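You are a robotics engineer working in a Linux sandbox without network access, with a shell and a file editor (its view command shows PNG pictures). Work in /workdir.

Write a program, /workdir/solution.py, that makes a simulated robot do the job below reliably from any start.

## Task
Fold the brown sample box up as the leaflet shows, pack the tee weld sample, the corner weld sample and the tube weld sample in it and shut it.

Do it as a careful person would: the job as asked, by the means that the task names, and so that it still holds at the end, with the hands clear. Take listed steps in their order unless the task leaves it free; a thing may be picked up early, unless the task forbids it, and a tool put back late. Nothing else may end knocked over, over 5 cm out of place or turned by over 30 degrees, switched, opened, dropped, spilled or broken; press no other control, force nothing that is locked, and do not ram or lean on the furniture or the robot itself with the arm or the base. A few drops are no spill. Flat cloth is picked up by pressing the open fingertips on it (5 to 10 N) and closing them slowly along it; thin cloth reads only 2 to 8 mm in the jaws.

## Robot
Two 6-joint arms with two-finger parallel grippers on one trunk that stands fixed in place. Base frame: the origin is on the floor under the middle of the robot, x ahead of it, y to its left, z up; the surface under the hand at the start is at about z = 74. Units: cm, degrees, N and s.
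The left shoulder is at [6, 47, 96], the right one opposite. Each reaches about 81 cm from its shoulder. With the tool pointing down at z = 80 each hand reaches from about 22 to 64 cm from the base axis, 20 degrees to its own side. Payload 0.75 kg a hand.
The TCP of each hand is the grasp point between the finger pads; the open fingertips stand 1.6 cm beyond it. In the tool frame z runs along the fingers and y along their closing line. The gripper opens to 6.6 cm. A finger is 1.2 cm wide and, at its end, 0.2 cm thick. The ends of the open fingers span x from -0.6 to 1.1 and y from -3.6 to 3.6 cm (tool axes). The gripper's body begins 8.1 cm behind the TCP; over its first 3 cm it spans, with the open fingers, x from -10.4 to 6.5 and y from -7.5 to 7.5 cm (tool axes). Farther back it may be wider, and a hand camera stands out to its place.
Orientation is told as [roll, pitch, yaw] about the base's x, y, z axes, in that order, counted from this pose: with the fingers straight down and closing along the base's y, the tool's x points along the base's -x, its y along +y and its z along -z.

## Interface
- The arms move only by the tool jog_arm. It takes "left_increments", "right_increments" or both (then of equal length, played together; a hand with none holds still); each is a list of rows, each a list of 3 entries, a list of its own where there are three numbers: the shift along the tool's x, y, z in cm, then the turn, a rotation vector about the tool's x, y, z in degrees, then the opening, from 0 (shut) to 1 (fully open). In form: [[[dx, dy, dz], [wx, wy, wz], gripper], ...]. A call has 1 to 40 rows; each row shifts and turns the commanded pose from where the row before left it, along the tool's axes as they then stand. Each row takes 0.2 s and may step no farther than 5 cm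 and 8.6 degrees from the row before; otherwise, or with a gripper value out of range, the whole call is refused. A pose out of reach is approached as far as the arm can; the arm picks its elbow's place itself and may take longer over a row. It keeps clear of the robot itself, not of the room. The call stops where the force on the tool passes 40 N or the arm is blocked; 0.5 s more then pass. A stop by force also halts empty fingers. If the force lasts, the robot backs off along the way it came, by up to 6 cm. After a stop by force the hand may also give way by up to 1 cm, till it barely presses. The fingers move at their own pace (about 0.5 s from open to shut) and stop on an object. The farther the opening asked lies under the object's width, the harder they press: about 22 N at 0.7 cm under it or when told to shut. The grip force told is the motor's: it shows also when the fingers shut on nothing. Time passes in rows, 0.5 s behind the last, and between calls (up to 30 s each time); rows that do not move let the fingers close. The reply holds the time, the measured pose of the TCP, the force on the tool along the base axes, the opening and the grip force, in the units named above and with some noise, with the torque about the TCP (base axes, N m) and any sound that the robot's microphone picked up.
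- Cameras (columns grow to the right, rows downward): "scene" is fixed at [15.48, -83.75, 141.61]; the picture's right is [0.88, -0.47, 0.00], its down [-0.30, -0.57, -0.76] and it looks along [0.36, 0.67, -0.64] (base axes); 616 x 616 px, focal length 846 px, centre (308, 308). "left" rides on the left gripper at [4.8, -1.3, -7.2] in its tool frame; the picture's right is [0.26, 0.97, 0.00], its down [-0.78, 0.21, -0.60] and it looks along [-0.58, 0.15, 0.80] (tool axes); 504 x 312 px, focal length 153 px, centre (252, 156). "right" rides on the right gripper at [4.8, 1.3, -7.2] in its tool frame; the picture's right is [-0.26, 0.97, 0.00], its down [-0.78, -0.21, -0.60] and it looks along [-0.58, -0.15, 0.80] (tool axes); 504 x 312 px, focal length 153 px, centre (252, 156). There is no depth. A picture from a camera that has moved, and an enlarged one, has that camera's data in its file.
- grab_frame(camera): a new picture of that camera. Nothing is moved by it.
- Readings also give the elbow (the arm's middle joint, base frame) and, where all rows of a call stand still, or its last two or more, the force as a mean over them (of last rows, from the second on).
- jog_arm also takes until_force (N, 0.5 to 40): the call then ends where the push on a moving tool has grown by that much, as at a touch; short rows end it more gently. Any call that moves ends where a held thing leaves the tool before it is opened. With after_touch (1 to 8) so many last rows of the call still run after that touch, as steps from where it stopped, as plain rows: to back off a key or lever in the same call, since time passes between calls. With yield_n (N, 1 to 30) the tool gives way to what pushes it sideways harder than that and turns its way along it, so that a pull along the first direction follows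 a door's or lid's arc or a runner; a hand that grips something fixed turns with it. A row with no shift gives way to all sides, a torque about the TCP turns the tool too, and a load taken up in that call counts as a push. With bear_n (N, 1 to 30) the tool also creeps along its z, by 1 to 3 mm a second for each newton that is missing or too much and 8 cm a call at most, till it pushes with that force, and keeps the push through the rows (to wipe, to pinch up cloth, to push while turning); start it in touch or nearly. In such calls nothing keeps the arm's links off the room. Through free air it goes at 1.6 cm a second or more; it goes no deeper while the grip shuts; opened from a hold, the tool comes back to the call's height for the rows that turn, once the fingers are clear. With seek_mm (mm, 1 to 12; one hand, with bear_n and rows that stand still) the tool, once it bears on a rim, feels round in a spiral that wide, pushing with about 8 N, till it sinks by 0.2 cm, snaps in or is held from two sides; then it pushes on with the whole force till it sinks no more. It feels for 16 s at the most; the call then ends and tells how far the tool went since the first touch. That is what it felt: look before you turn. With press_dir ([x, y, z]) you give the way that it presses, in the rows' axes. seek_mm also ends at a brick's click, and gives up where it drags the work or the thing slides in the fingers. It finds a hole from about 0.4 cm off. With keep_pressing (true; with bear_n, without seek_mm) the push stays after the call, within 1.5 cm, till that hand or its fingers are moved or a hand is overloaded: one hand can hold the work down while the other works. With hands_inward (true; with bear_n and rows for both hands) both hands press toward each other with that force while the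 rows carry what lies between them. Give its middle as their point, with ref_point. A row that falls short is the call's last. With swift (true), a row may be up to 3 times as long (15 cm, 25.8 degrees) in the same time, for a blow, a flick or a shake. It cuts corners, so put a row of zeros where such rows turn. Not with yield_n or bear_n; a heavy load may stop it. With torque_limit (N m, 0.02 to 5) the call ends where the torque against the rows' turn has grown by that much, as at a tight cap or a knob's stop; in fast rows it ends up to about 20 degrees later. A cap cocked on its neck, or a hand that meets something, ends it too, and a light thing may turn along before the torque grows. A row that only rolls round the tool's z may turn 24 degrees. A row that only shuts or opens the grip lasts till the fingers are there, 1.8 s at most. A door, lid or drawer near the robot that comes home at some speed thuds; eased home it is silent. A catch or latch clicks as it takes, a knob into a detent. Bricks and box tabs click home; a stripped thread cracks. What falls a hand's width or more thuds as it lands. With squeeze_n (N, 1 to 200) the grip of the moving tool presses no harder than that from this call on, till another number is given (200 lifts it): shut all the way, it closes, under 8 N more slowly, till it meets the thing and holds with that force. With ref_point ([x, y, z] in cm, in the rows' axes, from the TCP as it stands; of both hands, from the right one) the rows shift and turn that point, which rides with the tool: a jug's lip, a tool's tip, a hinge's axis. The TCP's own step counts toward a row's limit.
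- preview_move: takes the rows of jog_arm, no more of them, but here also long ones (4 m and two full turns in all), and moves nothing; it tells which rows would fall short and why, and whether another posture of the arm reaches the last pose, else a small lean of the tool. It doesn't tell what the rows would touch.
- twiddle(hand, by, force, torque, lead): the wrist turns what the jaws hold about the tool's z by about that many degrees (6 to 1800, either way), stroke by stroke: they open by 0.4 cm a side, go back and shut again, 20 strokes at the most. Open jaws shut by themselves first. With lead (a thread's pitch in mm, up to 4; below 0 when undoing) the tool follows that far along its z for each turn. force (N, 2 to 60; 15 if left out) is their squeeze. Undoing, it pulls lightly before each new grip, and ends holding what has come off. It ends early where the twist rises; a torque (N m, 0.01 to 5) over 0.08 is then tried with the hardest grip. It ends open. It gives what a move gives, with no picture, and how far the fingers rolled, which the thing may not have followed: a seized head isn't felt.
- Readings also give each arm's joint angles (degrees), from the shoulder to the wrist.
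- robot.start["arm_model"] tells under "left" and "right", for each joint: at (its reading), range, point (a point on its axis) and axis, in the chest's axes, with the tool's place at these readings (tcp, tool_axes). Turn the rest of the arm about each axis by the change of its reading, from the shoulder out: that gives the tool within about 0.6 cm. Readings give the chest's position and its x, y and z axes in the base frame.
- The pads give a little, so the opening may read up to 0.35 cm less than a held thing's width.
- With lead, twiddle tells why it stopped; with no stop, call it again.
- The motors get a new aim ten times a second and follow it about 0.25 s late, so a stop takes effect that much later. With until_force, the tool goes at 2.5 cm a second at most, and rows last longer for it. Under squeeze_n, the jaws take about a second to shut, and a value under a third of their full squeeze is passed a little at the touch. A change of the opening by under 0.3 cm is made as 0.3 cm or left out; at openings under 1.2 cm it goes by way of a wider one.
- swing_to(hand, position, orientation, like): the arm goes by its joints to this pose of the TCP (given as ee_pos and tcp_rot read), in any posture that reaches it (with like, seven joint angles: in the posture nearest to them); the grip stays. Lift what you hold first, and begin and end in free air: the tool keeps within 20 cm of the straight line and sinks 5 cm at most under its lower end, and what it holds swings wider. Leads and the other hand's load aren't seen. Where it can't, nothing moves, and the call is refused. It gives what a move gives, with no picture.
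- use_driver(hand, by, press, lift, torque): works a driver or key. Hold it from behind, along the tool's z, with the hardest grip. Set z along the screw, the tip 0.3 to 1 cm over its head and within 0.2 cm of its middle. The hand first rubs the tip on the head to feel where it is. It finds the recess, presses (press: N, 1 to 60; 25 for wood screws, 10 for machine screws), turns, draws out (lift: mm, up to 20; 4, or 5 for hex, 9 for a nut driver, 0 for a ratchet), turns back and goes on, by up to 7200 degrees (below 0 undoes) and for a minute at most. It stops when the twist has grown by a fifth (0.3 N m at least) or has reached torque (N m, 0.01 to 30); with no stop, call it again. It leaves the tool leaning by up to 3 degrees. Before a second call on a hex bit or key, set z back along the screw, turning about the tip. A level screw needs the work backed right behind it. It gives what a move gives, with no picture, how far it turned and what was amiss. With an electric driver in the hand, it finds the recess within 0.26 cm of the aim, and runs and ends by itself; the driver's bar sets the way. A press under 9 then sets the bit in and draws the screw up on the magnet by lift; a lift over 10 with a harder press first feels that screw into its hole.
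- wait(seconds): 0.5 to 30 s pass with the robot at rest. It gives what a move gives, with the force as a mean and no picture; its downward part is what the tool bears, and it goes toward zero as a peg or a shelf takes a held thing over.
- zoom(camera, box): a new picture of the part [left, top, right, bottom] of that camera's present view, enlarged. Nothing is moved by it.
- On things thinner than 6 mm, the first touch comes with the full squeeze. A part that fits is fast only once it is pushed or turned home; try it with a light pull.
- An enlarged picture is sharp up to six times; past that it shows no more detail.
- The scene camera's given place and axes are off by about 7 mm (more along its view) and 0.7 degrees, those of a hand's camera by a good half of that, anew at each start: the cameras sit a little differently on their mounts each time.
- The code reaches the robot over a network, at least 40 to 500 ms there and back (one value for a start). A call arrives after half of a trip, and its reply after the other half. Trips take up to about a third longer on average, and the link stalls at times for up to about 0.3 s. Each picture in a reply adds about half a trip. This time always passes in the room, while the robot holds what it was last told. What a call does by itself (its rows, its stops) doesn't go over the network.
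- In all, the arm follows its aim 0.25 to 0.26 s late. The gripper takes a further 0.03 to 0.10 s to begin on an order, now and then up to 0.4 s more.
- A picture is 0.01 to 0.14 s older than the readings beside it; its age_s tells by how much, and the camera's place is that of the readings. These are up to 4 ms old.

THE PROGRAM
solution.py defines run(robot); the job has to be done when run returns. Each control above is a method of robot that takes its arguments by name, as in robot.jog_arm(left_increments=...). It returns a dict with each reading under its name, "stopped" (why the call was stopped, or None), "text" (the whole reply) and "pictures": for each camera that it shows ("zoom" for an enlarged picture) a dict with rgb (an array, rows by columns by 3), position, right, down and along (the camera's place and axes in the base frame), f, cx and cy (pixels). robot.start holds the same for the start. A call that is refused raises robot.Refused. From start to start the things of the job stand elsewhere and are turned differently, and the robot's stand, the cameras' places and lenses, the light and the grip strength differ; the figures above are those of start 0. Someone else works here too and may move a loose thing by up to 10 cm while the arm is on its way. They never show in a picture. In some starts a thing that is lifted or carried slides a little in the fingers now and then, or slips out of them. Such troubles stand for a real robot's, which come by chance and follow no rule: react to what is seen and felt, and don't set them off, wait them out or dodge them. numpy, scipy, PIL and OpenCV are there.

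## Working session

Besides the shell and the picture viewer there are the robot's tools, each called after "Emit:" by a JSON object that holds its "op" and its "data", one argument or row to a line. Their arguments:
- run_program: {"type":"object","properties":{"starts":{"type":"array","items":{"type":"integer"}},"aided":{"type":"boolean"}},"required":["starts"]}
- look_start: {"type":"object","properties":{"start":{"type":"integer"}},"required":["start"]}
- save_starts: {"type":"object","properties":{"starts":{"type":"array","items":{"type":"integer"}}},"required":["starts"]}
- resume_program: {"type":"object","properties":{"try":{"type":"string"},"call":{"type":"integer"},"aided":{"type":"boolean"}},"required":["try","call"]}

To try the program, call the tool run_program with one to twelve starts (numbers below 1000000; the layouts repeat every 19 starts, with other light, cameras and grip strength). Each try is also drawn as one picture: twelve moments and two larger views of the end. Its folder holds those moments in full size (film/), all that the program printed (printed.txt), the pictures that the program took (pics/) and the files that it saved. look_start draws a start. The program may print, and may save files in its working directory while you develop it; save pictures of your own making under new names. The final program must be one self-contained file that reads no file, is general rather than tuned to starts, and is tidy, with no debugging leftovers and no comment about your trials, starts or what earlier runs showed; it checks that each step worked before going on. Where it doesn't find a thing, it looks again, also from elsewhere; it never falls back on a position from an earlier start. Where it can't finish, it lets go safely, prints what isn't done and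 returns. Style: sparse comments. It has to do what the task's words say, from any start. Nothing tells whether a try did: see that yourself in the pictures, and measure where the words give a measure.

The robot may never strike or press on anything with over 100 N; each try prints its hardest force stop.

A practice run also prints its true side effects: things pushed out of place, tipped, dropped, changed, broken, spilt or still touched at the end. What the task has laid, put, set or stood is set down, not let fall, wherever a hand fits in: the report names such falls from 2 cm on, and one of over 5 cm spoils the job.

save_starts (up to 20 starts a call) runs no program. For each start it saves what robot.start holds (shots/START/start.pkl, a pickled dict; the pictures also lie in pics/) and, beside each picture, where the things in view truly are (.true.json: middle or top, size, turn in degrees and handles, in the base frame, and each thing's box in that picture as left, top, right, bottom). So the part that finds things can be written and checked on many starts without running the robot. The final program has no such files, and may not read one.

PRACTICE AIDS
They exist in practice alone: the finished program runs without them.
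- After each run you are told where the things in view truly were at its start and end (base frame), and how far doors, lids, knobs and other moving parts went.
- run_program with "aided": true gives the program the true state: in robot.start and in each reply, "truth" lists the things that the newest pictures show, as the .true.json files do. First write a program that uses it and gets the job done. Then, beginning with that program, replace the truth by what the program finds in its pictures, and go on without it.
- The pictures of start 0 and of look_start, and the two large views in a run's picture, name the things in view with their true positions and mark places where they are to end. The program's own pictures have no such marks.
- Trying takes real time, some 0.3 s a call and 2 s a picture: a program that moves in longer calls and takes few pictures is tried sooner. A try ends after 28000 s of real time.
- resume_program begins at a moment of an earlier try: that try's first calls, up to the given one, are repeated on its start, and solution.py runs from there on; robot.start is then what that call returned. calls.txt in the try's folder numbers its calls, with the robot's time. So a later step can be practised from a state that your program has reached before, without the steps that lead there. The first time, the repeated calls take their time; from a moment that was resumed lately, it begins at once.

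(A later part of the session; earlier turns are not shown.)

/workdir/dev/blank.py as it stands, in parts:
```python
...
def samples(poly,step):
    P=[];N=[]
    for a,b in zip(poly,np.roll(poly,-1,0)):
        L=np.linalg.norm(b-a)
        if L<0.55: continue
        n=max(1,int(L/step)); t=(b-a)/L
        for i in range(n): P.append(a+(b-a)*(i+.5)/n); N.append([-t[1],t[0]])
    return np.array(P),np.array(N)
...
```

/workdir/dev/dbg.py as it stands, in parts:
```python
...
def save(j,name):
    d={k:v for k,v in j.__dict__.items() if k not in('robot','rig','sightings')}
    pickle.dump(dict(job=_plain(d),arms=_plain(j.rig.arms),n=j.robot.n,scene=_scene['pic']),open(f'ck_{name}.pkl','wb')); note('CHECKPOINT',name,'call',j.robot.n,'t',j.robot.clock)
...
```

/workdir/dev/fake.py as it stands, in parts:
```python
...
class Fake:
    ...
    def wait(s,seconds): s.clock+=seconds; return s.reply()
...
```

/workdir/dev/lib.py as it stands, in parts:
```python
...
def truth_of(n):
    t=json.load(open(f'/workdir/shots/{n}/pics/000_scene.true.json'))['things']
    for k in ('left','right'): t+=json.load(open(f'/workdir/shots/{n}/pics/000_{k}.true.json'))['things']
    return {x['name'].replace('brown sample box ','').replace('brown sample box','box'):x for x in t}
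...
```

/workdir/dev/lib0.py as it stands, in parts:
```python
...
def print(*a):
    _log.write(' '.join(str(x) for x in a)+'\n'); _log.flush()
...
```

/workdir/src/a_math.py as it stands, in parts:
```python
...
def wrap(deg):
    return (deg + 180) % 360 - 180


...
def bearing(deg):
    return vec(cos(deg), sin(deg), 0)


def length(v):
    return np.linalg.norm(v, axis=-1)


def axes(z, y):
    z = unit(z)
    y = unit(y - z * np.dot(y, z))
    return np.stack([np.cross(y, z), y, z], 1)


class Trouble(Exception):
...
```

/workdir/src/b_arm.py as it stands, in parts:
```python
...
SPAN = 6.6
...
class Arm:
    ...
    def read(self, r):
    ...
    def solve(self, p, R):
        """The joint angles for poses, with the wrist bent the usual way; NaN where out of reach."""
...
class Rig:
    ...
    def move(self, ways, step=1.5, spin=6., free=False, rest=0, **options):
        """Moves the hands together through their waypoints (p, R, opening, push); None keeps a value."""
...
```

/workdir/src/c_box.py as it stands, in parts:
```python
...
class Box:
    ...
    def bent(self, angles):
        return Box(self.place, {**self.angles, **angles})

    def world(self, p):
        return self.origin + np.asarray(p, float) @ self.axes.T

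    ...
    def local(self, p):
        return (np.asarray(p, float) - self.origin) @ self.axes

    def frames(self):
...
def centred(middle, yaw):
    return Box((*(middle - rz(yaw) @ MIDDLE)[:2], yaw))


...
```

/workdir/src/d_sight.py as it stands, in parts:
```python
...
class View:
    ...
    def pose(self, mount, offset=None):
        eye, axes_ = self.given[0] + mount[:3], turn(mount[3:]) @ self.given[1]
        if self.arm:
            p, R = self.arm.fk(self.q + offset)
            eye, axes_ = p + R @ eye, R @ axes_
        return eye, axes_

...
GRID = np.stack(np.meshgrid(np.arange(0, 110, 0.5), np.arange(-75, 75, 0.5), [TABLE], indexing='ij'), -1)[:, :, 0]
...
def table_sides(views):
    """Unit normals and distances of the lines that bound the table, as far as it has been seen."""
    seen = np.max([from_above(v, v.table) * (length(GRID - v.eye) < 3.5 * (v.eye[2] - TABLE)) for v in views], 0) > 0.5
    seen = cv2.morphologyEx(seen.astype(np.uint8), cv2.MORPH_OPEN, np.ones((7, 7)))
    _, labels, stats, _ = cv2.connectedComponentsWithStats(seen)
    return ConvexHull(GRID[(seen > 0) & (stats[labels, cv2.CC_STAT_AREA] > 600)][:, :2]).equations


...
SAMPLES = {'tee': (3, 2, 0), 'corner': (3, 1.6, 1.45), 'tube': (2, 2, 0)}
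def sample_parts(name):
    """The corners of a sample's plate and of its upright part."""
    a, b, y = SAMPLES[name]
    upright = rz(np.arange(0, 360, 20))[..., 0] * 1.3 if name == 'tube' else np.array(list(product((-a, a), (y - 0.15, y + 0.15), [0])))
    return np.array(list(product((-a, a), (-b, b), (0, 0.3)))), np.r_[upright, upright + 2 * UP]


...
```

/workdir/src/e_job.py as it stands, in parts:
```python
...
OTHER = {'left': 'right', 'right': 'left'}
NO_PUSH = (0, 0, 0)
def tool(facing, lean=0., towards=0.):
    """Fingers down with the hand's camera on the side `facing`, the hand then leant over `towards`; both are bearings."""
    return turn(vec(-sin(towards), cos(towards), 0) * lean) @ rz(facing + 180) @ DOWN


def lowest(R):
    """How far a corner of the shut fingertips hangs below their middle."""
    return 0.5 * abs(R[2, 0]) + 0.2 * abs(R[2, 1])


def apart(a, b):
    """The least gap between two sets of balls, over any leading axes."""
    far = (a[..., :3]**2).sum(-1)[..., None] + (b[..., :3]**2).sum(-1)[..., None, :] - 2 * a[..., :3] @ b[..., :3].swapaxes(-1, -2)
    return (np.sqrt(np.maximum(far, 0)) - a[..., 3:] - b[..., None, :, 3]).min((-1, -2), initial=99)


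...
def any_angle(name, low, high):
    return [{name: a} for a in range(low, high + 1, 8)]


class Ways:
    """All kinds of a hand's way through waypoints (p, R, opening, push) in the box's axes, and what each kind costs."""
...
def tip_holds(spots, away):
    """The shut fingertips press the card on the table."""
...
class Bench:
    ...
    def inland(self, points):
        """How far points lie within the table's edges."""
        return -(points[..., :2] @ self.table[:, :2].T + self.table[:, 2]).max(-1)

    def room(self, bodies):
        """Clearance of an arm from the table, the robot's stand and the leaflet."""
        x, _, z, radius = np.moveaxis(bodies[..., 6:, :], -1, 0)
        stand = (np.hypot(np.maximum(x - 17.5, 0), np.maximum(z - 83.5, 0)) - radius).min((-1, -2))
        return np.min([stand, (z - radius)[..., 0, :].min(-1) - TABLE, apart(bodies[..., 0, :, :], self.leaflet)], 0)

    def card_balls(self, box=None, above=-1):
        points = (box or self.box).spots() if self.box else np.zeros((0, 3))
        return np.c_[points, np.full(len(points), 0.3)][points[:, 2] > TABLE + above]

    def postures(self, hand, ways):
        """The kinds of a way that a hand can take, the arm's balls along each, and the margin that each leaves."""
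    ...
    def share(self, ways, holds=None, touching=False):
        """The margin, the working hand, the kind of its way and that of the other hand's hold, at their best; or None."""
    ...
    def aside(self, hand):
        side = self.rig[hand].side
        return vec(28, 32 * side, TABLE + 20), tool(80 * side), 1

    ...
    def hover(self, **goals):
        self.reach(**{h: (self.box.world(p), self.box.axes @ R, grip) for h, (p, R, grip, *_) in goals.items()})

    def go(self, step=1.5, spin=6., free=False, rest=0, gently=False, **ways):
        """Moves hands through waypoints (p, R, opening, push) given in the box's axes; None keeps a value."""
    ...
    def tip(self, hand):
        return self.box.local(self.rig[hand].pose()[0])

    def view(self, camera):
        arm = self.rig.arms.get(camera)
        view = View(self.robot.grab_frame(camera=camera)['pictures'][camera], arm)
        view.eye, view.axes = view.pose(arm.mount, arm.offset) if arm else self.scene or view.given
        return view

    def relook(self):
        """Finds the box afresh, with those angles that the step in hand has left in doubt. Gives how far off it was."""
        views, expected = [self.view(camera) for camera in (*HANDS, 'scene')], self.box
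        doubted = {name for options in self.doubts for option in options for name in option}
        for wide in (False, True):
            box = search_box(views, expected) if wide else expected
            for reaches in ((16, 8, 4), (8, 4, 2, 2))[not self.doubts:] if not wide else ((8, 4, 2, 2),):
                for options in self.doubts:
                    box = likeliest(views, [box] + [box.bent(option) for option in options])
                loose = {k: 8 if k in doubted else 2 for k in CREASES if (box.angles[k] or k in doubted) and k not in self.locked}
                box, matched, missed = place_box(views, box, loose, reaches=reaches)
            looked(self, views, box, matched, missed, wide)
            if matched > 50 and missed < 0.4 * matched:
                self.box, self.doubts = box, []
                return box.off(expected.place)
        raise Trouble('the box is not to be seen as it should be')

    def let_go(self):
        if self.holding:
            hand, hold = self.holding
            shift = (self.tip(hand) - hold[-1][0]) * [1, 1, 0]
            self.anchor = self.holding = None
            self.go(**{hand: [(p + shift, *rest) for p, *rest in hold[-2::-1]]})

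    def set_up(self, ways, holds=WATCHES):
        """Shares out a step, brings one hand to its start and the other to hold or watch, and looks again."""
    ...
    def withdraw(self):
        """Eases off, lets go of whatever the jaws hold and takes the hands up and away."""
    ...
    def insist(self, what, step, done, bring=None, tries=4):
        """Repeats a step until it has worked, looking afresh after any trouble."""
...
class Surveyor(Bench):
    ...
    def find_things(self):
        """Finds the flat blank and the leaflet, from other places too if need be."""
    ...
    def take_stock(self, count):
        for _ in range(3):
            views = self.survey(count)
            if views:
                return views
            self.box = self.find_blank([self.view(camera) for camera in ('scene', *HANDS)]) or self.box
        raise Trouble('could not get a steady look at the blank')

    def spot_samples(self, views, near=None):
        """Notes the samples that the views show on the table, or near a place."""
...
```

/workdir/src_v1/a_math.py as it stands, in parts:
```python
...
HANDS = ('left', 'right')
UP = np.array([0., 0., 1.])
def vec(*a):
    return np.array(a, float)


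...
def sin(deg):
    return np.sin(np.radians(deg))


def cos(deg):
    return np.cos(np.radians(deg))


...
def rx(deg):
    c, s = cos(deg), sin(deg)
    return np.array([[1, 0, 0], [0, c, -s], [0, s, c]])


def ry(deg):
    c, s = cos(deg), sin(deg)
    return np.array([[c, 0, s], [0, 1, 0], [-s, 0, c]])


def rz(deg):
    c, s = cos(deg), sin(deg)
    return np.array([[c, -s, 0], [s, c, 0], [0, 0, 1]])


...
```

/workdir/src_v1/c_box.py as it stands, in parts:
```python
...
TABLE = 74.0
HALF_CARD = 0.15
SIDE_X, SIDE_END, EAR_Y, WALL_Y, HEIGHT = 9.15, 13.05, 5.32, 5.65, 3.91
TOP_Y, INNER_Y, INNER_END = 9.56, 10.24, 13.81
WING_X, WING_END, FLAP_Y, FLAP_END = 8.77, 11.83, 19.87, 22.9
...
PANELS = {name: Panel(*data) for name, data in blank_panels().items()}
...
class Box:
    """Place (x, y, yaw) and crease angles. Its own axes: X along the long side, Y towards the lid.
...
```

```bash
cd /workdir; python3 - <<'E'
s=open('/workdir/src/e_job.py').read()
s=s.replace("for reaches in ((16, 8, 4), (8, 4, 2, 2))[not self.doubts:] if not wide else ((8, 4, 2, 2),):","for reaches in ((14, 8), (6, 3, 2)):")
open('/workdir/src/e_job.py','w').write(s)
E
cat > src/f_fold.py <<'E'
# ---------------------------------------------------------------- the tray

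SIDES = (1, -1)
FLIPS = (1, -1)
TILTS = (0, 10, -10, 20, -20)
EARS = [(name, s) for s in (-1, 1) for name in ('back ear', 'front ear')]
WALLS = {name: 88 for name in [('side', 1), ('side', -1), *EARS]}
TRAY = {name: 90 for name in ('front', 'top', 'inner', ('side', 1), ('side', -1), ('front ear', 1), ('front ear', -1))}


def resistance(width, angle, radius):
    """The force, at this radius, that bends a fresh crease of this width to the angle."""
    return 0.0165 * width * min(angle, 9 + 0.4 * angle) / radius


class Plane:
    """The upright plane across a crease: u runs outward from the crease, z up."""

    def __init__(self, origin, outward, flip, tilt):
        self.origin, self.outward, self.out, self.flip, self.tilt = vec(*origin, 0), outward, bearing(outward), flip, tilt
        self.floor = 0.11 + 0.5 * abs(sin(tilt))

    def __repr__(self): return 'Plane%s' % ((self.origin[0], self.flip, self.tilt),)  # debug
    def vector(self, u, z):
        return self.out * u + UP * z

    def finger(self, u, z, lean=8, gap=SPAN, push=(0, 0), outer=True):
        """The waypoint that puts the outer (or inner) fingertip at (u, z), the jaws closing in this plane."""
        R = tool(self.outward + 90 * self.flip, lean, self.outward) @ ry(self.tilt * self.flip)
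        p = self.origin + self.vector(u, z) + self.vector(-cos(lean), sin(lean)) * gap / 2 * (1 if outer else -1)
        return p, R, gap / SPAN, self.vector(*push)

    def outer(self, box, arm):
        """Where the outer fingertip is, as (u, z)."""
        p, R = arm.pose()
        tips = box.local([p + R[:, 1] * arm.gap / 2, p - R[:, 1] * arm.gap / 2]) - self.origin
        return vec(*max((tip @ self.out, tip[2]) for tip in tips))

    def under_edge(self, reach, steps):
        """The outer finger leads a panel's edge up: per step the angle, how far the tip reaches below the edge, and the push."""
        return [self.finger(reach + 0.5, z) for z in (5, self.floor)] + [
            self.finger(reach * cos(a) + 0.15 * sin(a) - 0.14 * below, self.floor + reach * sin(a) - below, push=(-force, 0)) for a, below, force in steps]

    def on_face(self, radius, angle, force=0):
        c, s = cos(angle), sin(angle)
        return self.finger(radius * c - 0.15 * s, self.floor + radius * s + 0.15 * c, push=(-force * s, force * c))


def plane_ways(way, origins, outward, tilts=TILTS, check=slice(None, None, 2)):
    planes = [Plane(origin, outward, flip, tilt) for origin, flip, tilt in product(origins, FLIPS, tilts)]
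    return Ways(way, lambda plane: abs(plane.tilt) / 25, planes, check=check)


class Folder(Surveyor):
    def pick_edge(self, hand, plane, reach, angle, force):
        """Lifts a flat panel by friction on its cut edge, so that it stays off the table when let go. Gives the table's height."""
        arm, start = self.rig[hand], reach + 0.4
        self.go(**{hand: plane.finger(start, 1.3)}, free=True)
        for depth in (0.5, 0.9):
            self.go(**{hand: plane.finger(start, plane.floor - depth)}, step=0.5)
            table = plane.outer(self.box, arm)[1]
            if table > plane.floor - depth + 0.25:
                break
        self.go(**{hand: plane.finger(start - 0.6, table - 0.65, 8, SPAN - 1.2, (-force, 0))}, rest=2)
        note('table', table, depth, 'edge', plane.outer(self.box, arm))
        self.go(**{hand: plane.finger(start - 0.65, table + 0.6, 8, SPAN - 1.2, (-force, 0))}, step=0.11, gently=True)
        way = []
        for a in np.linspace(20, angle, 3):
            inward = reach * (1 - cos(a)) + a / 150
            way.append(plane.finger(start - 0.6 - inward, table + reach * sin(a), 8, SPAN - 1.2 - 2 * min(inward, 1.2), (-force * cos(a), 0)))
        self.go(**{hand: way}, step=0.6)
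        peek(self, 'lifted')
        self.go(**{hand: [plane.finger(reach * cos(0.7 * angle) + 0.3, reach * sin(0.8 * angle)), plane.finger(reach + 0.6, 1.5)]}, step=0.8)
        return table

    def side_way(self, plane):
        steps = ((7, 0.5, 2), (14, 0.7, 3), (22, 0.85, 3), (32, 1, 3), (45, 1.2, 2.8), (60, 1.2, 2.2), (75, 1.1, 2))
        return plane.under_edge(HEIGHT, steps) + [plane.on_face(2.9, a, force) for a, force in ((90, 2), (105, 2), (120, 2), (135, 2.5), (150, 4))]

    def side_plan(self, s):
        return plane_ways(self.side_way, [(s * SIDE_X, 0)], 90 - 90 * s, check=slice(1, None, 3)), tip_holds([(-3 * s, 0), (-6 * s, 0)], 90 + 90 * s)

    def fold_side(self, s):
        """Folds a side well past upright and holds it there a while, so that it springs back to upright."""
        hand, plane = self.set_up(*self.side_plan(s))
        name, way, peak = ('side', s), self.side_way(plane), 150
        self.doubts = [[{name: a, ('front ear', s): -20 * (a > 70), ('back ear', s): -20 * (a > 70)} for a in range(0, 121, 8)]]
        table = self.pick_edge(hand, plane, HEIGHT, 42, 5 + 2 * self.whim) if self.box.angles[name] < 14 else 0
        self.go(**{hand: way[1]}, step=0.6)
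        self.go(**{hand: way[2:]}, step=0.5)
        for force in (6, 8, 10, 12, 14, 14, 14):
            u, z = plane.outer(self.box, self.rig[hand])
            angle = np.degrees(np.arctan2(z - table - HALF_CARD, u)) % 360
            if angle > peak - 2:
                break
            self.go(**{hand: plane.on_face(2.9, peak, force)}, rest=3)
        peek(self, 'peak', angle, force)
        self.go(**{hand: plane.on_face(2.9, peak, 3)})
        self.rig.wait(15)
        self.go(**{hand: [plane.on_face(3, a) for a in (130, 110, 90)] + [plane.finger(2, z) for z in (3.5, 7)]})
        self.box = self.box.bent(self.doubts[0][11])
        self.relook()

    def ear_way(self, name, flip, tilt):
        """The jaws take the corner between side and ear, turn with it and squeeze it flat."""
        way, radius, s, t = [], 2.7, name[1], PANELS[name].away[1]
        for a in (min(self.box.angles[name], 0) - 30, -20, 0, 25, 50, 75, 100, 120, 140, 158, 172):
            along, face = vec(-s * sin(a), t * cos(a), 0), vec(s * cos(a), t * sin(a), 0)
            on_ear = radius * along + np.interp(a, (0, 90, 172), (0.6, 0.5, 0.15)) * face
            on_side = vec(s * np.interp(a, (0, 60, 120, 172), (1.8, 1.3, 0.5, 0.15)), -t * radius, 0)
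            across = on_ear - on_side
            towards = np.degrees(np.arctan2(-across[0] * s * t, across[1] * s * t))
            push = -face * resistance(3.4, max(a, 0), radius) * (a < 110)
            way.append((vec(s * SIDE_X, t * EAR_Y, 2.1) + (on_ear + on_side) / 2, tool(towards + 90 - 90 * flip, tilt, towards),
                        min(1, length(across) / SPAN), push))
        return [(way[0][0] + UP * 4, *way[0][1:])] + way

    def ear_plan(self, name):
        s = name[1]
        return (Ways(partial(self.ear_way, name), lambda flip, tilt: (15 - tilt) / 20, FLIPS, (15, 8, 0), check=slice(1, None, 2)),
                tip_holds([(-6 * s, 0), (-6 * s, -9), (-6 * s, 12)], 90 + 90 * s))

    def fold_ear(self, name):
        hand, *kind = self.set_up(*self.ear_plan(name))
        way = self.ear_way(name, *kind)
        self.doubts = [any_angle(name, -32, 112)]
        self.go(**{hand: way[1]}, free=True)
        self.go(**{hand: way[2:]}, step=0.6, rest=2)
        peek(self, 'flat')
        back = [(p, R, grip, NO_PUSH) for p, R, grip, _ in way[-3:-8:-1]]
        self.go(**{hand: back + [(back[-1][0] + UP * 4,)]}, step=1.2)
        self.box = self.box.bent({name: 90})
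        self.relook()

    def right_way(self, s, facing, lean, towards):
        R = tool(facing, lean, 90 - 90 * s + towards)
        return [(vec(s * (SIDE_X + u), 0, z), R, 0, vec(-s * force, 0, 0)) for u, z, force in ((3, 6, 0), (3, 3, 0), (0, 3, 1), (2.5, 3, 0), (2.5, 7, 0))]

    def right_sides(self):
        """Pushes both sides upright at once."""
        plan = [Ways(partial(self.right_way, s), lambda facing, lean, towards: (lean == 15) * 0.3 - abs(sin(facing)) * 0.3,
                     range(0, 360, 45), (15, 30), (-45, 0, 45), check=slice(1, 3)) for s in SIDES]
        choice = self.share(*plan, touching=True)
        if not choice:
            raise Trouble('the hands cannot get at both sides')
        ways = {h: ways.way(*kind) for h, ways, kind in zip((choice[1], OTHER[choice[1]]), plan, choice[2:])}
        self.let_go()
        self.hover(**{h: way[0] for h, way in ways.items()})
        self.relook()
        self.go(**{h: way[1] for h, way in ways.items()}, free=True)
        self.go(**{h: way[2:] for h, way in ways.items()}, step=0.6)
        self.doubts = [any_angle(('side', s), 70, 102) for s in SIDES]
        self.relook()

    def raise_way(self, plane):
        steps = ((5, 0.7, 1.5), (12, 1, 2), (22, 1.2, 2), (32, 1.4, 2), (45, 1.6, 2), (60, 1.8, 1.8), (75, 2, 1.8), (90, 2.2, 2))
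        return plane.under_edge(INNER_END - WALL_Y, steps) + [plane.finger(-1, 5.9, push=(-2.5, 0))]

    def front_plan(self, way):
        return (plane_ways(way, [(-2, -WALL_Y), (2, -WALL_Y)], -90, check=slice(1, None, 3)),
                tip_holds([(-2, 4), (2, 4), (-5, 3), (5, 3)], 90))

    def raise_front(self):
        hand, plane = self.set_up(*self.front_plan(self.raise_way))
        way, self.doubts = self.raise_way(plane), [any_angle('front', 0, 80), any_angle('top', 0, 40), any_angle('inner', 0, 24)]
        if self.box.angles['front'] < 7:
            self.pick_edge(hand, plane, INNER_END - WALL_Y, 48, 4 + 2 * self.whim)
        self.go(**{hand: way[1]}, step=0.8)
        self.go(**{hand: way[2:]}, step=0.6)
        peek(self, 'peak')
        self.go(**{hand: [plane.finger(3, 6), plane.finger(8, 6), plane.finger(8, 10)]})
        self.box = self.box.bent({'front': 44, 'top': 4, 'inner': 3})
        self.relook()

    def roll_way(self, plane):
        """One finger leads the inner wall over; the other stands behind the front wall and keeps it just short of upright."""
        f, t, i = (self.box.angles[k] for k in ('front', 'top', 'inner'))
        way = []
        for front, top, inner, at, lean, slack, push in (
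                (f - 10, t, i, 2.7, 32, 1.5, (0, 0)), (70, max(t, 8), max(i, 4), 2.7, 32, 1.5, (-0.7, 0)),
                (90, max(t, 25), max(i, 10), 2.8, 30, 1.5, (-1.5, -0.5)), (91, max(t, 45), max(i, 10), 2.9, 30, 1.2, (-1.2, -1)),
                (89, 60, max(i, 10), 2.7, 28, 1.5, (-0.5, -2.5)), (85, 74, max(i, 10), 2.5, 25, 1.2, (0.5, -3.5)),
                (85, 88, max(i, 14), 2.3, 18, 1, (0.5, -4)), (86, 90, max(i, 30), 2.5, 10, 0.8, (0.5, -4)),
                (87, 90, 48, 2.9, 2, 0.7, (0.5, -4)), (88, 90, 55, 3.4, -4, 0.5, (0.5, -3))):
            a = front + top + inner
            u, z = (HEIGHT * bearing(front) + 0.68 * bearing(front + top) + at * bearing(a) + HALF_CARD * bearing(a - 90))[:2]
            gap = (HALF_CARD - u * sin(front) + z * cos(front)) / sin(front + lean) + slack + (4.2 - z) * max(cos(front + lean), 0)
            way.append(plane.finger(u, z + HALF_CARD, lean, np.clip(gap, 0, SPAN), push, outer=False))
        return ([(way[0][0] + vec(0, -1.5, z), *way[0][1:]) for z in (5, 0)] + way
                + [plane.finger(-2.85, 0.5 + plane.floor, -4, 3.6, (0, -3), outer=False), plane.finger(-0.85, 0.7 + plane.floor, -4, 0.9, (-1.5, 0), outer=False)])

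    def roll_front(self):
        """Rolls the front wall over the ears, pinches it and presses the tabs into their slots."""
        hand, plane = self.set_up(*self.front_plan(self.roll_way))
        way = self.roll_way(plane)
        self.doubts = [[{'front': f, 'top': t, 'inner': i} for f, t, i in product(range(35, 96, 12), range(0, 91, 15), range(0, 91, 15))]]
        self.go(**{hand: way[1:3]}, free=True)
        self.go(**{hand: way[3:8]}, step=0.5, spin=4)
        peek(self, 'over')
        self.go(**{hand: way[8:-1]}, step=0.5, spin=4)
        for _ in range(3):
            high = self.tip(hand)[2] - way[-2][0][2]
            peek(self, 'down', high)
            if high < 0.25:
                break
            self.go(**{hand: (self.box.local(self.rig[hand].goal[0]) - UP * min(high, 0.6),)}, step=0.3)
        self.rig.heard = ''
        self.go(**{hand: [way[-1], (None, None, 0)]}, step=0.15, rest=1)
        peek(self, 'closed', self.rig[hand].gap)
        for force in (20, 28, 30, 30):
            if self.rig.heard.count('click') < 2:
                self.go(**{hand: (None, None, None, (0, 0, -force))}, rest=5)
        p = self.tip(hand)
        self.go(**{hand: [(p, None, None, NO_PUSH), (None, None, 0.5), (p + UP * 7,)]})
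        if 'click' in self.rig.heard:
            self.box, self.locked, self.doubts = self.box.bent(TRAY), list(TRAY), []
        else:
            self.rig.wait(8)
        self.relook()

    def drag_way(self, place, hand, spot, facing):
        """A fingertip, pressed on the card, goes along with it to a place."""
        R = self.box.axes.T @ tool(facing, 20, 110 * self.rig[hand].side)
        points = [self.box.local(self.box.towards(place, t).world(spot + UP * (2 * HALF_CARD + lowest(R)))) for t in np.linspace(0, 1, 7)]
        return [(p, R, 0, 2.5 * d / max(length(d), 0.01) - 6 * UP) for p, d in zip(points, np.gradient(points, axis=0))]

    def stroke(self, place):
        """The fingertips' ways for one drag to a place: with both hands or, if the blank need not turn, with one. Or None."""
        flat, best = not any(a > 10 for a in self.box.angles.values()), (0, None)
        pairs = [{'left': MIDDLE + 7.5 * bearing(a), 'right': MIDDLE - 7.5 * bearing(a)} for a in (range(0, 360, 15) if flat else (90, 270))]
        for spots in pairs + [{h: MIDDLE} for h in HANDS if abs(wrap(place[2] - self.box.place[2])) < 1]:
            ways, balls, least = {}, [], 3
            for h, spot in spots.items():
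                options = Ways(partial(self.drag_way, place, h, spot), abs, (0, 60, -60, 120, -120))
                kinds, bodies, margins = self.postures(h, options)
                if not len(kinds):
                    break
                i = (np.minimum(margins, 3) - options.cost[kinds] / 200).argmax()
                ways[h], least = options.way(*options.kinds[kinds[i]]), min(least, margins[i])
                balls.append(bodies[i])
            else:
                gap = apart(*balls).min() if len(balls) > 1 else 0.5
                best = max(best, (min(least, gap) + 0.01 * gap, ways), key=lambda b: b[0])
        return best[1]

    def drag_stops(self, place):
        """The places by which the blank gets to a place without touching the leaflet: straight, or turning where there is room."""
        def leeway(box):
            return min(apart(self.card_balls(box), self.leaflet), 2 * self.inland(box.world(MIDDLE)) - 12)

        best, goal = (np.inf, None), Box(place, self.box.angles)
        least, ends = min(leeway(self.box), leeway(goal), 2) - 0.3, [box.world(MIDDLE) for box in (self.box, goal)]
        for shift in sorted(product(range(-9, 10, 3), range(-9, 10, 3), [0]), key=length):
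            middle = ends[1] + shift
            turning = [centred(middle, box.place[2]).bent(box.angles) for box in (self.box, goal)]
            for boxes in ([self.box, goal], [self.box, *turning, goal])[length(ends[1] - ends[0]) > 10:]:
                if all(leeway(a.towards(b.place, t)) > least for a, b in zip(boxes, boxes[1:]) for t in np.linspace(0, 1, 13)):
                    return [b.place for a, b in zip(boxes, boxes[1:]) if a.off(b.place) > 1]
        raise Trouble('there is no room to turn the blank')

    def drag(self, place):
        """One stroke of the blank's way to a place."""
        stop = (self.drag_stops(place) or [place])[0]
        turn_left = abs(wrap(stop[2] - self.box.place[2]))
        for parts in np.ceil(turn_left / 65 + 0.01) + np.arange(3):
            stop_now = self.box.towards(stop, 1 / parts).place
            ways = self.stroke(stop_now)
            if ways:
                break
        else:
            raise Trouble('the hands cannot drag the blank')
        note('drag', list(ways), stop_now)
        self.let_go()
        self.hover(**{h: (ways[h][0][0] + UP * 6, *ways[h][0][1:]) if h in ways else self.local_aside(h) for h in HANDS})
        if self.relook() > 2:
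            raise Trouble('the blank has moved')
        self.go(**{h: (way[0][0] + UP,) for h, way in ways.items()}, free=True)
        self.go(**{h: [way[0][:3], (None, None, None, -6 * UP)] for h, way in ways.items()}, step=0.5)
        self.go(**ways, step=0.9)
        for _ in range(2):
            misses = {h: (self.box.world(way[-1][0]) - self.rig[h].pose()[0]) * [1, 1, 0] for h, way in ways.items()}
            if max(map(length, misses.values())) > 0.5:
                self.rig.move({h: [(self.rig[h].goal[0] + miss,)] for h, miss in misses.items()}, step=0.8)
        self.go(**{h: [(self.tip(h) + UP * z, None, None, -force * UP) for z, force in ((0, 6), (1, 0), (8, 0))] for h in ways})
        self.box = Box(stop_now, self.box.angles)
        self.relook()

    def local_aside(self, hand):
        p, R, grip = self.aside(hand)
        return self.box.local(p), self.box.axes.T @ R, grip


E
cat > src/g_lid.py <<'E'
# ---------------------------------------------------------------- the lid

STRADDLE = 6.
LEAVES = [('wing', -1), ('wing', 1), 'flap']
BACK_CREASE = vec(0, WALL_Y, HALF_CARD)
STANCES = [{'base': 0, 'back': a} for a in range(0, 72, 8)] + [{'base': a, 'back': 0} for a in range(24, 72, 8)]


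def outside(name, radius, **angles):
    """The point of a panel's outer face that lies this far from the middle of its crease, and the way into the panel there."""
    R, t = Box((0, 0, 0), angles).frames()[name]
    return R @ (PANELS[name].pivot + PANELS[name].away * radius - UP * HALF_CARD) + t - UP * TABLE, R[:, 2]


def leaf_crease(name):
    """The middle of the crease of a wing or the flap, and the bearing away from the lid there."""
    return ((0, FLAP_Y), 90) if name == 'flap' else ((name[1] * WING_X, 15.7), 90 - 90 * name[1])


class Lidder(Folder):
    def carry_way(self, place, x, flip, lean):
        p, R = vec(x, -5.3, 1.6), tool(90 * flip - 90, lean, 0)
        boxes = [self.box.towards(place, t) for t in np.linspace(0, 1, 6)]
        way = [(self.box.local(box.world(p)), self.box.axes.T @ box.axes @ R, 0, NO_PUSH) for box in boxes]
        return [(p + UP * 7, R, 0.5, NO_PUSH)] + way

    def carry_plan(self, place):
        return Ways(partial(self.carry_way, place), lambda x, flip, lean: abs(x) / 10 + abs(lean) / 40, (0, -4, 4), FLIPS, (0, 15, -15, 30, -30)), None

    def carry(self, place):
        """Slides the box to a place by its front wall."""
        if self.box.angles['base'] > 10:
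            self.lower()
        hand, *kind = self.set_up(self.carry_plan(place)[0])
        way = self.carry_way(place, *kind)
        self.go(**{hand: [(*way[1][:2], 0.5), way[1]]}, rest=3, step=1)
        self.go(**{hand: way[1:]}, step=1, spin=4, rest=2)
        self.box = Box(place, self.box.angles)
        self.go(**{hand: [(None, None, 0.5), (), (), way[0]]})
        self.relook()

    def tilt_way(self, s, flip, lean):
        """The jaws hold a side and rear the tray up about the back wall's crease."""
        p, R = vec(s * SIDE_X, 3, 1.6), tool(90 * flip, lean, -90)
        way = [(BACK_CREASE + rx(-a) @ (p - BACK_CREASE) + UP * 0.1, rx(-a) @ R, 0, NO_PUSH) for a in np.linspace(0, 94, 5)]
        return [(p + UP * 7, R, 0.45, NO_PUSH)] + way

    def tilt_plan(self):
        return Ways(self.tilt_way, lambda s, flip, lean: abs(lean - 35) / 20, SIDES, FLIPS, (40, 35, 30, 20)), None

    def raise_back(self):
        """Creases the back wall against the table; it comes up when the tray is set down again."""
        hand, *kind = self.set_up(self.tilt_plan()[0])
        way, self.doubts = self.tilt_way(*kind), [STANCES]
        self.go(**{hand: (*way[1][:2], 0.45)}, free=True)
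        self.go(**{hand: way[1]}, rest=4)
        self.go(**{hand: way[2:]}, spin=4)
        peek(self, 'peak')
        self.rig.wait(10)
        self.go(**{hand: way[-2:0:-1]}, step=1.2, spin=4, rest=2)
        self.go(**{hand: [(None, None, 0.45), (), (), (), (way[1][0] + UP * 8,)]})
        self.box = self.box.bent({'back': 44})
        self.relook()

    def bend_way(self, name, skew, flip, first, peak):
        """The jaws take a wing or the flap from its edge and turn it about its crease."""
        L, t = Box((0, 0, 0), self.box.angles).frames()['lid']
        crease = L @ vec(*leaf_crease(name)[0], HALF_CARD) + t - UP * TABLE
        out, inner, along = L @ PANELS[name].away, L[:, 2], L[:, int(name != 'flap')]

        def point(a, back, low, grip):
            radial, normal = out * cos(a) + inner * sin(a), inner * cos(a) - out * sin(a)
            R = axes(-radial * cos(skew) - along * sin(skew), normal * flip)
            return crease + 1.2 * radial - low * inner - back * R[:, 2], R, grip, NO_PUSH

        rest = 0.6 * (peak - 15)
        return ([point(first, 5, 1, 1), point(first, 0, 1, 1), point(first, 0, 1, 0.2), point(first, 0, 0.5, 0)]
                + [point(a, 0, 0.5, 0) for a in (*np.linspace(first, peak, 5)[1:], (peak + rest) / 2, rest)]
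                + [point(rest, 0, 0.5, 0.6), point(rest, 5, 0.5, 0.6)])

    def bend_plan(self, name):
        skews, peaks = ((0, 20, -20, 40, -40), (85, 70)) if name == 'flap' else ((20, 30, 42, 55), (105, 85, 70))
        return (Ways(partial(self.bend_way, name), lambda skew, flip, first, peak: (peaks[0] - peak) / 60 + (first - 35) / 30 + abs(skew) / 100,
                     skews, FLIPS, (35, 45, 55), peaks, check=slice(0, 8)), tip_holds([(0, 0.5), (4, 0.5), (-4, 0.5)], -90))

    def bend(self, name):
        if self.box.angles['base'] > 10:
            self.lower()
        hand, *kind = self.set_up(*self.bend_plan(name))
        way, self.doubts = self.bend_way(name, *kind), [any_angle(name, -24, 80)]
        self.go(**{hand: way[:2]}, free=True)
        self.go(**{hand: way[2:4]}, rest=2)
        self.go(**{hand: way[4:8]})
        peek(self, 'peak')
        self.go(**{hand: way[8:]})
        self.box = self.box.bent({name: 0.6 * (kind[3] - 20)})
        self.relook()

    def crease_way(self, plane):
        """The inner fingertip holds the lid on the table while the outer one leans over and folds the leaf in."""
        way = [plane.finger(-3.8, 0.1 + plane.floor + 0.2 * sin(lean), -lean, gap, (-inward, -17), outer=False) for lean, gap, inward in (
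            (4, SPAN, 0), (9, 5.9, 1), (17, 5, 2), (24, 4.2, 2), (27, 3.3, 2), (26, 2.6, 2), (22, 2, 2), (15, 1.6, 2), (7, 1.5, 1))]
        raised = np.linspace(self.box.angles['back'] + 25, 5, 5)
        return [(BACK_CREASE + rx(a) @ (way[0][0] - BACK_CREASE), *way[0][1:3], NO_PUSH) for a in raised] + way

    def crease_plan(self, name):
        origin, outward = leaf_crease(name)
        return plane_ways(self.crease_way, [origin], outward, TILTS + (30, -30), slice(1, 10 if name == 'flap' else None, 2)), None

    def crease(self, name):
        """Wings are folded flat, so that they stand square; the flap less far, so that it will spring against the front wall."""
        hand, plane = self.set_up(self.crease_plan(name)[0])
        way, self.doubts = self.crease_way(plane), [STANCES, any_angle(name, 0, 120)]
        depth = 5 + (self.whim > 0.5) if name == 'flap' else 8 + (self.whim > 0)
        self.go(**{hand: way[1:5]}, step=1)
        self.go(**{hand: [way[5][:3], way[5]]}, step=0.5)
        self.box = self.box.bent({'back': 0, 'base': self.box.angles['base'] + self.box.angles['back']})
        peek(self, 'down', plane.outer(self.box, self.rig[hand]))
        self.go(**{hand: way[6:5 + depth]}, step=0.35, spin=3, rest=15)
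        peek(self, 'peak', plane.outer(self.box, self.rig[hand]))
        away = [plane.finger(-3.8, 0.2 + plane.floor + z, -lean, gap, (0, -force), outer=False)
                for lean, gap, force, z in ((22, 3.5, 3, 0), (15, 6, 0, 0), (15, 6, 0, 8))]
        self.go(**{hand: away})
        self.box = self.box.bent({name: 64 if name == 'flap' else 96})
        self.relook()

    def lower_way(self, x, facing, lean, towards):
        R = tool(facing, lean, towards)
        way = [BACK_CREASE + rx(-a) @ (vec(x, 1.5, 0.4 + lowest(R)) - BACK_CREASE) for a in np.linspace(self.box.angles['base'] + 15, 0, 4)]
        return [(p, R, 0, NO_PUSH) for p in (way[0] + vec(0, 2, 6), *way, way[-1] + UP * 8)]

    def lower(self):
        """Tips the tray back onto its base."""
        hand, *kind = self.set_up(Ways(self.lower_way, lambda x, facing, lean, towards: lean / 30 + abs(x) / 20 + abs(sin(facing)) * 0.3,
                                       (0, -4, 4), range(0, 360, 45), (10, 20), (45, 90, 135), check=slice(0, None, 2)))
        self.doubts = [STANCES]
        self.go(**{hand: self.lower_way(*kind)[1:]}, step=1)
        self.box = self.box.bent({'base': 0, 'back': self.box.angles['base']})
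        self.relook()
        if self.box.angles['base'] > 10:
            raise Trouble('the tray stays reared up')
        self.box = self.box.bent({'base': 0})

    def on_lid(self, lid, lean, facing, tilt, push):
        R = tool(facing, lean, 90) @ ry(tilt)
        p = outside('lid', 4.9, back=90, lid=lid)[0] + UP * 0.5 * abs(sin(tilt))
        return p + vec(0, cos(lean), -sin(lean)) * STRADDLE / 2, R, STRADDLE / SPAN, vec(*push)

    def shut_way(self, facing, tilt):
        """One finger draws the lid's top corner over with its slanted side, bearing down on it; the other ends up behind the back wall."""
        def corner(back, lid, lean, beyond, clear=0.):
            p = outside('lid', FLAP_Y - TOP_Y + HALF_CARD, back=back, lid=lid)[0]
            return (p - vec(0, sin(lean), cos(lean)) * beyond + vec(0, cos(lean), -sin(lean)) * (0.3 + 0.28 * beyond + clear + STRADDLE / 2),
                    tool(facing, lean, 90) @ ry(tilt), STRADDLE / SPAN, NO_PUSH)

        back, lid = self.box.angles['back'], self.box.angles['lid']
        return [corner(back, lid, 20, -4, 2), corner(back, lid, 20, 1.5, 2), corner(60, lid + 3, 16, 1.5), corner(80, lid + 6, 4, 1.7),
                corner(91, 12, -8, 2.5), corner(91, 24, -15, 4), corner(91, 35, -17, 5.2),
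                *[self.on_lid(lid, lean, facing, tilt, (0, 0, -2.5)) for lid, lean in ((46, -8), (56, 8), (62, 20), (66, 32))]]

    def tuck_way(self, lid, facing, lean, towards):
        """The shut fingertips push the flap in while the lid stands a little open, and go down with it."""
        R, way, rest = tool(facing, lean, towards), [], self.box.angles['flap']
        for lid, flap, radius, force in ((lid, rest - 35, 2.5, 0), (lid, rest, 2, 0), (lid, (rest + 108) / 2, 1.9, 3), (lid, 108, 1.8, 5), (79, 104, 1.6, 5)):
            p, inward = outside('flap', radius, back=89, lid=lid, flap=flap)
            way.append((p - inward * 0.3, R, 0, vec(0, force, 0)))
        return [(way[0][0] + vec(0, -3, 1), R, 0, NO_PUSH), *way]

    def shut_plan(self):
        return (Ways(partial(self.tuck_way, 66), lambda facing, lean, towards: abs(towards + 90) / 100 + 0.3 * abs(sin(facing)),
                     range(0, 360, 45), (20, 35, 50), range(-130, -49, 20), check=slice(1, None, 2)),
                Ways(self.shut_way, lambda facing, tilt: abs(tilt) / 40, (0, 180), (0, 15, -15, 30, -30)), True)

    def shut(self):
        choice = self.share(*self.shut_plan())
        if not choice:
            raise Trouble('the hands cannot both get at the lid')
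        _, other, tuck_kind, kind = choice
        note('share', choice)
        hand = OTHER[other]
        self.hover(**{hand: self.shut_way(*kind)[0], other: self.local_aside(other)})
        if self.relook() > 2:
            raise Trouble('the box has moved')
        way, stances = self.shut_way(*kind), [{'back': back, 'lid': lid} for back, lid in product(range(40, 91, 10), range(0, 91, 10))]
        self.doubts = [stances, any_angle('flap', 20, 110)]
        self.go(**{hand: way[1:]}, step=0.7, spin=4)
        self.box = self.box.bent({'back': 91, 'lid': 63})
        self.hover(**{other: self.tuck_way(63, *tuck_kind)[0]})
        self.relook()
        snap(self, (0, 0, 5), 13, 'ready')
        tuck, self.doubts = self.tuck_way(self.box.angles['lid'] + 1, *tuck_kind), [stances, any_angle('flap', 20, 110)]
        self.go(**{other: tuck[1:-1], hand: (None, None, None, (0, -2, -2.5))}, step=0.5, rest=1)
        snap(self, (0, 0, 5), 13, 'pushed')
        self.go(**{hand: self.on_lid(80, 32, *kind, (0, -3, -6)), other: tuck[-1]}, step=0.3, rest=1)
        snap(self, (0, 0, 5), 13, 'in')
        self.go(**{hand: self.on_lid(84, 32, *kind, (0, 0, -6)), other: [(vec(0, -5.8, 5), None, None, NO_PUSH), tuck[0]]})
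        self.go(**{hand: self.on_lid(91, 32, *kind, (0, 0, -5))}, step=0.3, rest=3)
        snap(self, (0, 0, 5), 13, 'down')
        self.go(**{hand: [(None, None, None, NO_PUSH), (way[-1][0] + vec(0, 1, 12),)]})
        self.box = self.box.bent({'back': 89, 'lid': 92, 'flap': 86})
        self.rig.wait(5)
        self.relook()


E
cat > src/h_pack.py <<'E'
# ---------------------------------------------------------------- the samples

SLOTS = {'tee': (-5, 0.3), 'corner': (0, 0.3), 'tube': (5, 0.3)}
JAWS = {'tee': (0.1, 2.4), 'corner': (0.1, 2.4), 'tube': (1.8, 4.6)}


class Packer(Lidder):
    def transfer_way(self, name, goal, turned, tilt, via):
        """The jaws take a sample by its upright part and carry it low, round the lid and over the wall, to a place in the box's axes."""
        start = vec(*self.box.local((*self.samples[name][:2], TABLE))[:2], wrap(self.samples[name][2] - self.box.place[2]))
        stops = np.array([start[:2], *via, goal[:2]])
        along = np.r_[0, np.cumsum(length(np.diff(stops, axis=0)) + 0.01)]
        grip, way = JAWS[name][1] / SPAN, []
        for t in np.linspace(0, 1, 8):
            x, y = (np.interp(t * along[-1], along, c) for c in stops.T)
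            A = rz(start[2] + (goal[2] - start[2]) * t)
            high = 5 if self.locked and abs(x) < 20 and abs(y) < 17 else 2.8
            way.append((vec(x, y, 0.85 + 0.5 * abs(sin(tilt)) + high) + A[:, 1] * SAMPLES[name][2], A @ tool(turned) @ ry(tilt), 0, NO_PUSH))
        first, last = ((vec(*p[:2], 0.85 + 0.5 * abs(sin(tilt))), R, grip, NO_PUSH) for p, R, _, _ in (way[0], way[-1]))
        return [(first[0] + UP * 7, *first[1:]), first, *way, last]

    def plan_transfer(self, name, goals, vias):
        ways = Ways(partial(self.transfer_way, name), lambda goal, turned, tilt, via: abs(tilt) / 12 + len(via) / 4, goals,
                    range(0, 360, 90 if name == 'tube' else 180), (0, 15, -15, 30, -30, 40, -40), vias)
        ways.cost += length(np.diff(ways.p, axis=1)).sum(1) / 40 + length(np.diff(ways.R[..., 0], axis=1)).sum(1) / 5
        best, walls, lid = (-np.inf, None), self.card_balls(above=1), self.card_balls(above=4.6)
        for hand in HANDS:
            other = self.rig[OTHER[hand]]
            kinds, bodies, margins = self.postures(hand, ways)
            scores = np.minimum(margins, 3) - ways.cost[kinds] - self.whim * self.rng.random(len(kinds))
            for i in np.argsort(-scores)[:150]:
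                load = np.c_[self.box.world(ways.p[kinds[i], 2:-2]), np.full(7, 4)]
                balls = bodies[i, :, 0]
                if scores[i] > best[0] and min(apart(balls, lid).min(), apart(balls[:, 6:], walls).min(), apart(load, lid), apart(load, self.leaflet),
                                               apart(balls, other.balls(other.solve(*self.aside(other.name)[:2]), 1)).min() - 1) > 0:
                    best = (scores[i], (hand, ways.kinds[kinds[i]]))
        return best[1]

    def peer(self, hand, spot, askew):
        """A hand's goal above a spot, its jaws turned as near as may be to a bearing."""
        ways = Ways(lambda facing, lean, towards: [(self.box.local(vec(*spot[:2], TABLE + 10)), self.box.axes.T @ tool(facing, lean, towards), 1, NO_PUSH)],
                    lambda facing, lean, towards: lean / 25 + abs(sin(facing - askew)) * 2, range(0, 360, 20), (0, 20, 40), range(0, 360, 45))
        kinds, bodies, margins = self.postures(hand, ways)
        if len(kinds):
            arm = self.rig[hand]
            turned = np.abs(arm.solve(self.box.world(ways.p[kinds, 0]), self.box.axes @ ways.R[kinds, 0]) - arm.q).max(1)
            margins = np.minimum(margins, apart(bodies[:, 0, 0], self.card_balls(above=1)))
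            return ways.way(*ways.kinds[kinds[(np.minimum(margins, 3) - ways.cost[kinds] - turned / 200).argmax()]])[0]

    def search(self, name):
        """Looks for a sample round its last known place, then all over the table."""
        last = self.samples.pop(name, None)
        spots = [] if last is None else [last]
        for spot in spots + [(32, 25), (32, -25), (48, 18), (48, -18), (35, 0), (55, 0), (30, 42), (30, -42), (50, -38)]:
            hand, views = HANDS[int(spot[1] < 0)], []
            for askew in (0, 90):
                goal = self.peer(hand, spot, askew)
                if goal:
                    self.hover(**{hand: (goal[0] + UP * 5, *goal[1:]), OTHER[hand]: self.local_aside(OTHER[hand])})
                    views.append(self.view(hand))
            if name in self.spot_samples(views + [self.view('scene')]):
                return
        raise Trouble('the %s sample is not to be found' % name)

    def transfer(self, name, goals, vias):
        """Takes a sample to the handiest of some places."""
        if name not in self.samples:
            return self.search(name)
        choice, expected = self.plan_transfer(name, goals(), vias), self.samples[name]
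        if not choice:
            raise Trouble('no hand can move the %s sample' % name)
        hand, kind = choice
        note('transfer', name, choice)
        arm, way = self.rig[hand], self.transfer_way(name, *kind)
        self.let_go()
        self.hover(**{hand: self.peer(hand, expected, expected[2] + 90) or way[0], OTHER[hand]: self.local_aside(OTHER[hand])})
        views = [self.view(hand)]
        self.hover(**{hand: (*way[0][:2], 0.8)})
        if name not in self.spot_samples(views + [self.view(hand)], expected):
            return self.search(name)
        place, period = self.samples[name], {'tee': 180, 'corner': 360, 'tube': 90}[name]
        place[2] -= period * np.round((place[2] - expected[2]) / period)
        if Box(place).off(expected) > 4:
            return
        way = self.transfer_way(name, vec(*kind[0]), *kind[1:])
        self.go(**{hand: [(way[1][0] + UP * 3, *way[1][1:]), way[1]]}, free=True)
        self.go(**{hand: (None, None, 0)}, rest=3)
        self.rig.carrying = hand
        for leg, step in ((way[2], 1), (way[3:-1], 1.6), ((way[-1][0] + UP * 1.2,), 1), ((way[-1][0] + UP * 0.1 + UP * 0.2 * bool(self.locked),), 0.5)):
            note('  gap', arm.gap)
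            if arm.gap < JAWS[name][0]:
                raise Trouble('the %s sample is not in the jaws' % name)
            try:
                self.go(**{hand: leg}, step=step, free=step > 0.5)
            finally:
                self.samples[name] = vec(*arm.pose()[0][:2], place[2])
        self.rig.carrying = None
        self.samples[name] = vec(*self.box.world((*kind[0][:2], 0))[:2], self.box.place[2] + kind[0][2])
        self.go(**{hand: [(None, None, way[-1][2] * 0.85), (), (), (way[-1][0] + UP * 9,)]})
        self.go(**{hand: (None, None, 0.8)})
        if name not in self.spot_samples([self.view(hand)], self.samples[name]):
            self.search(name)

    def packed(self, name):
        if name not in self.samples:
            return False
        x, y, yaw = self.samples[name]
        corners = self.box.local(vec(x, y, TABLE) + sample_parts(name)[0] @ rz(-yaw))
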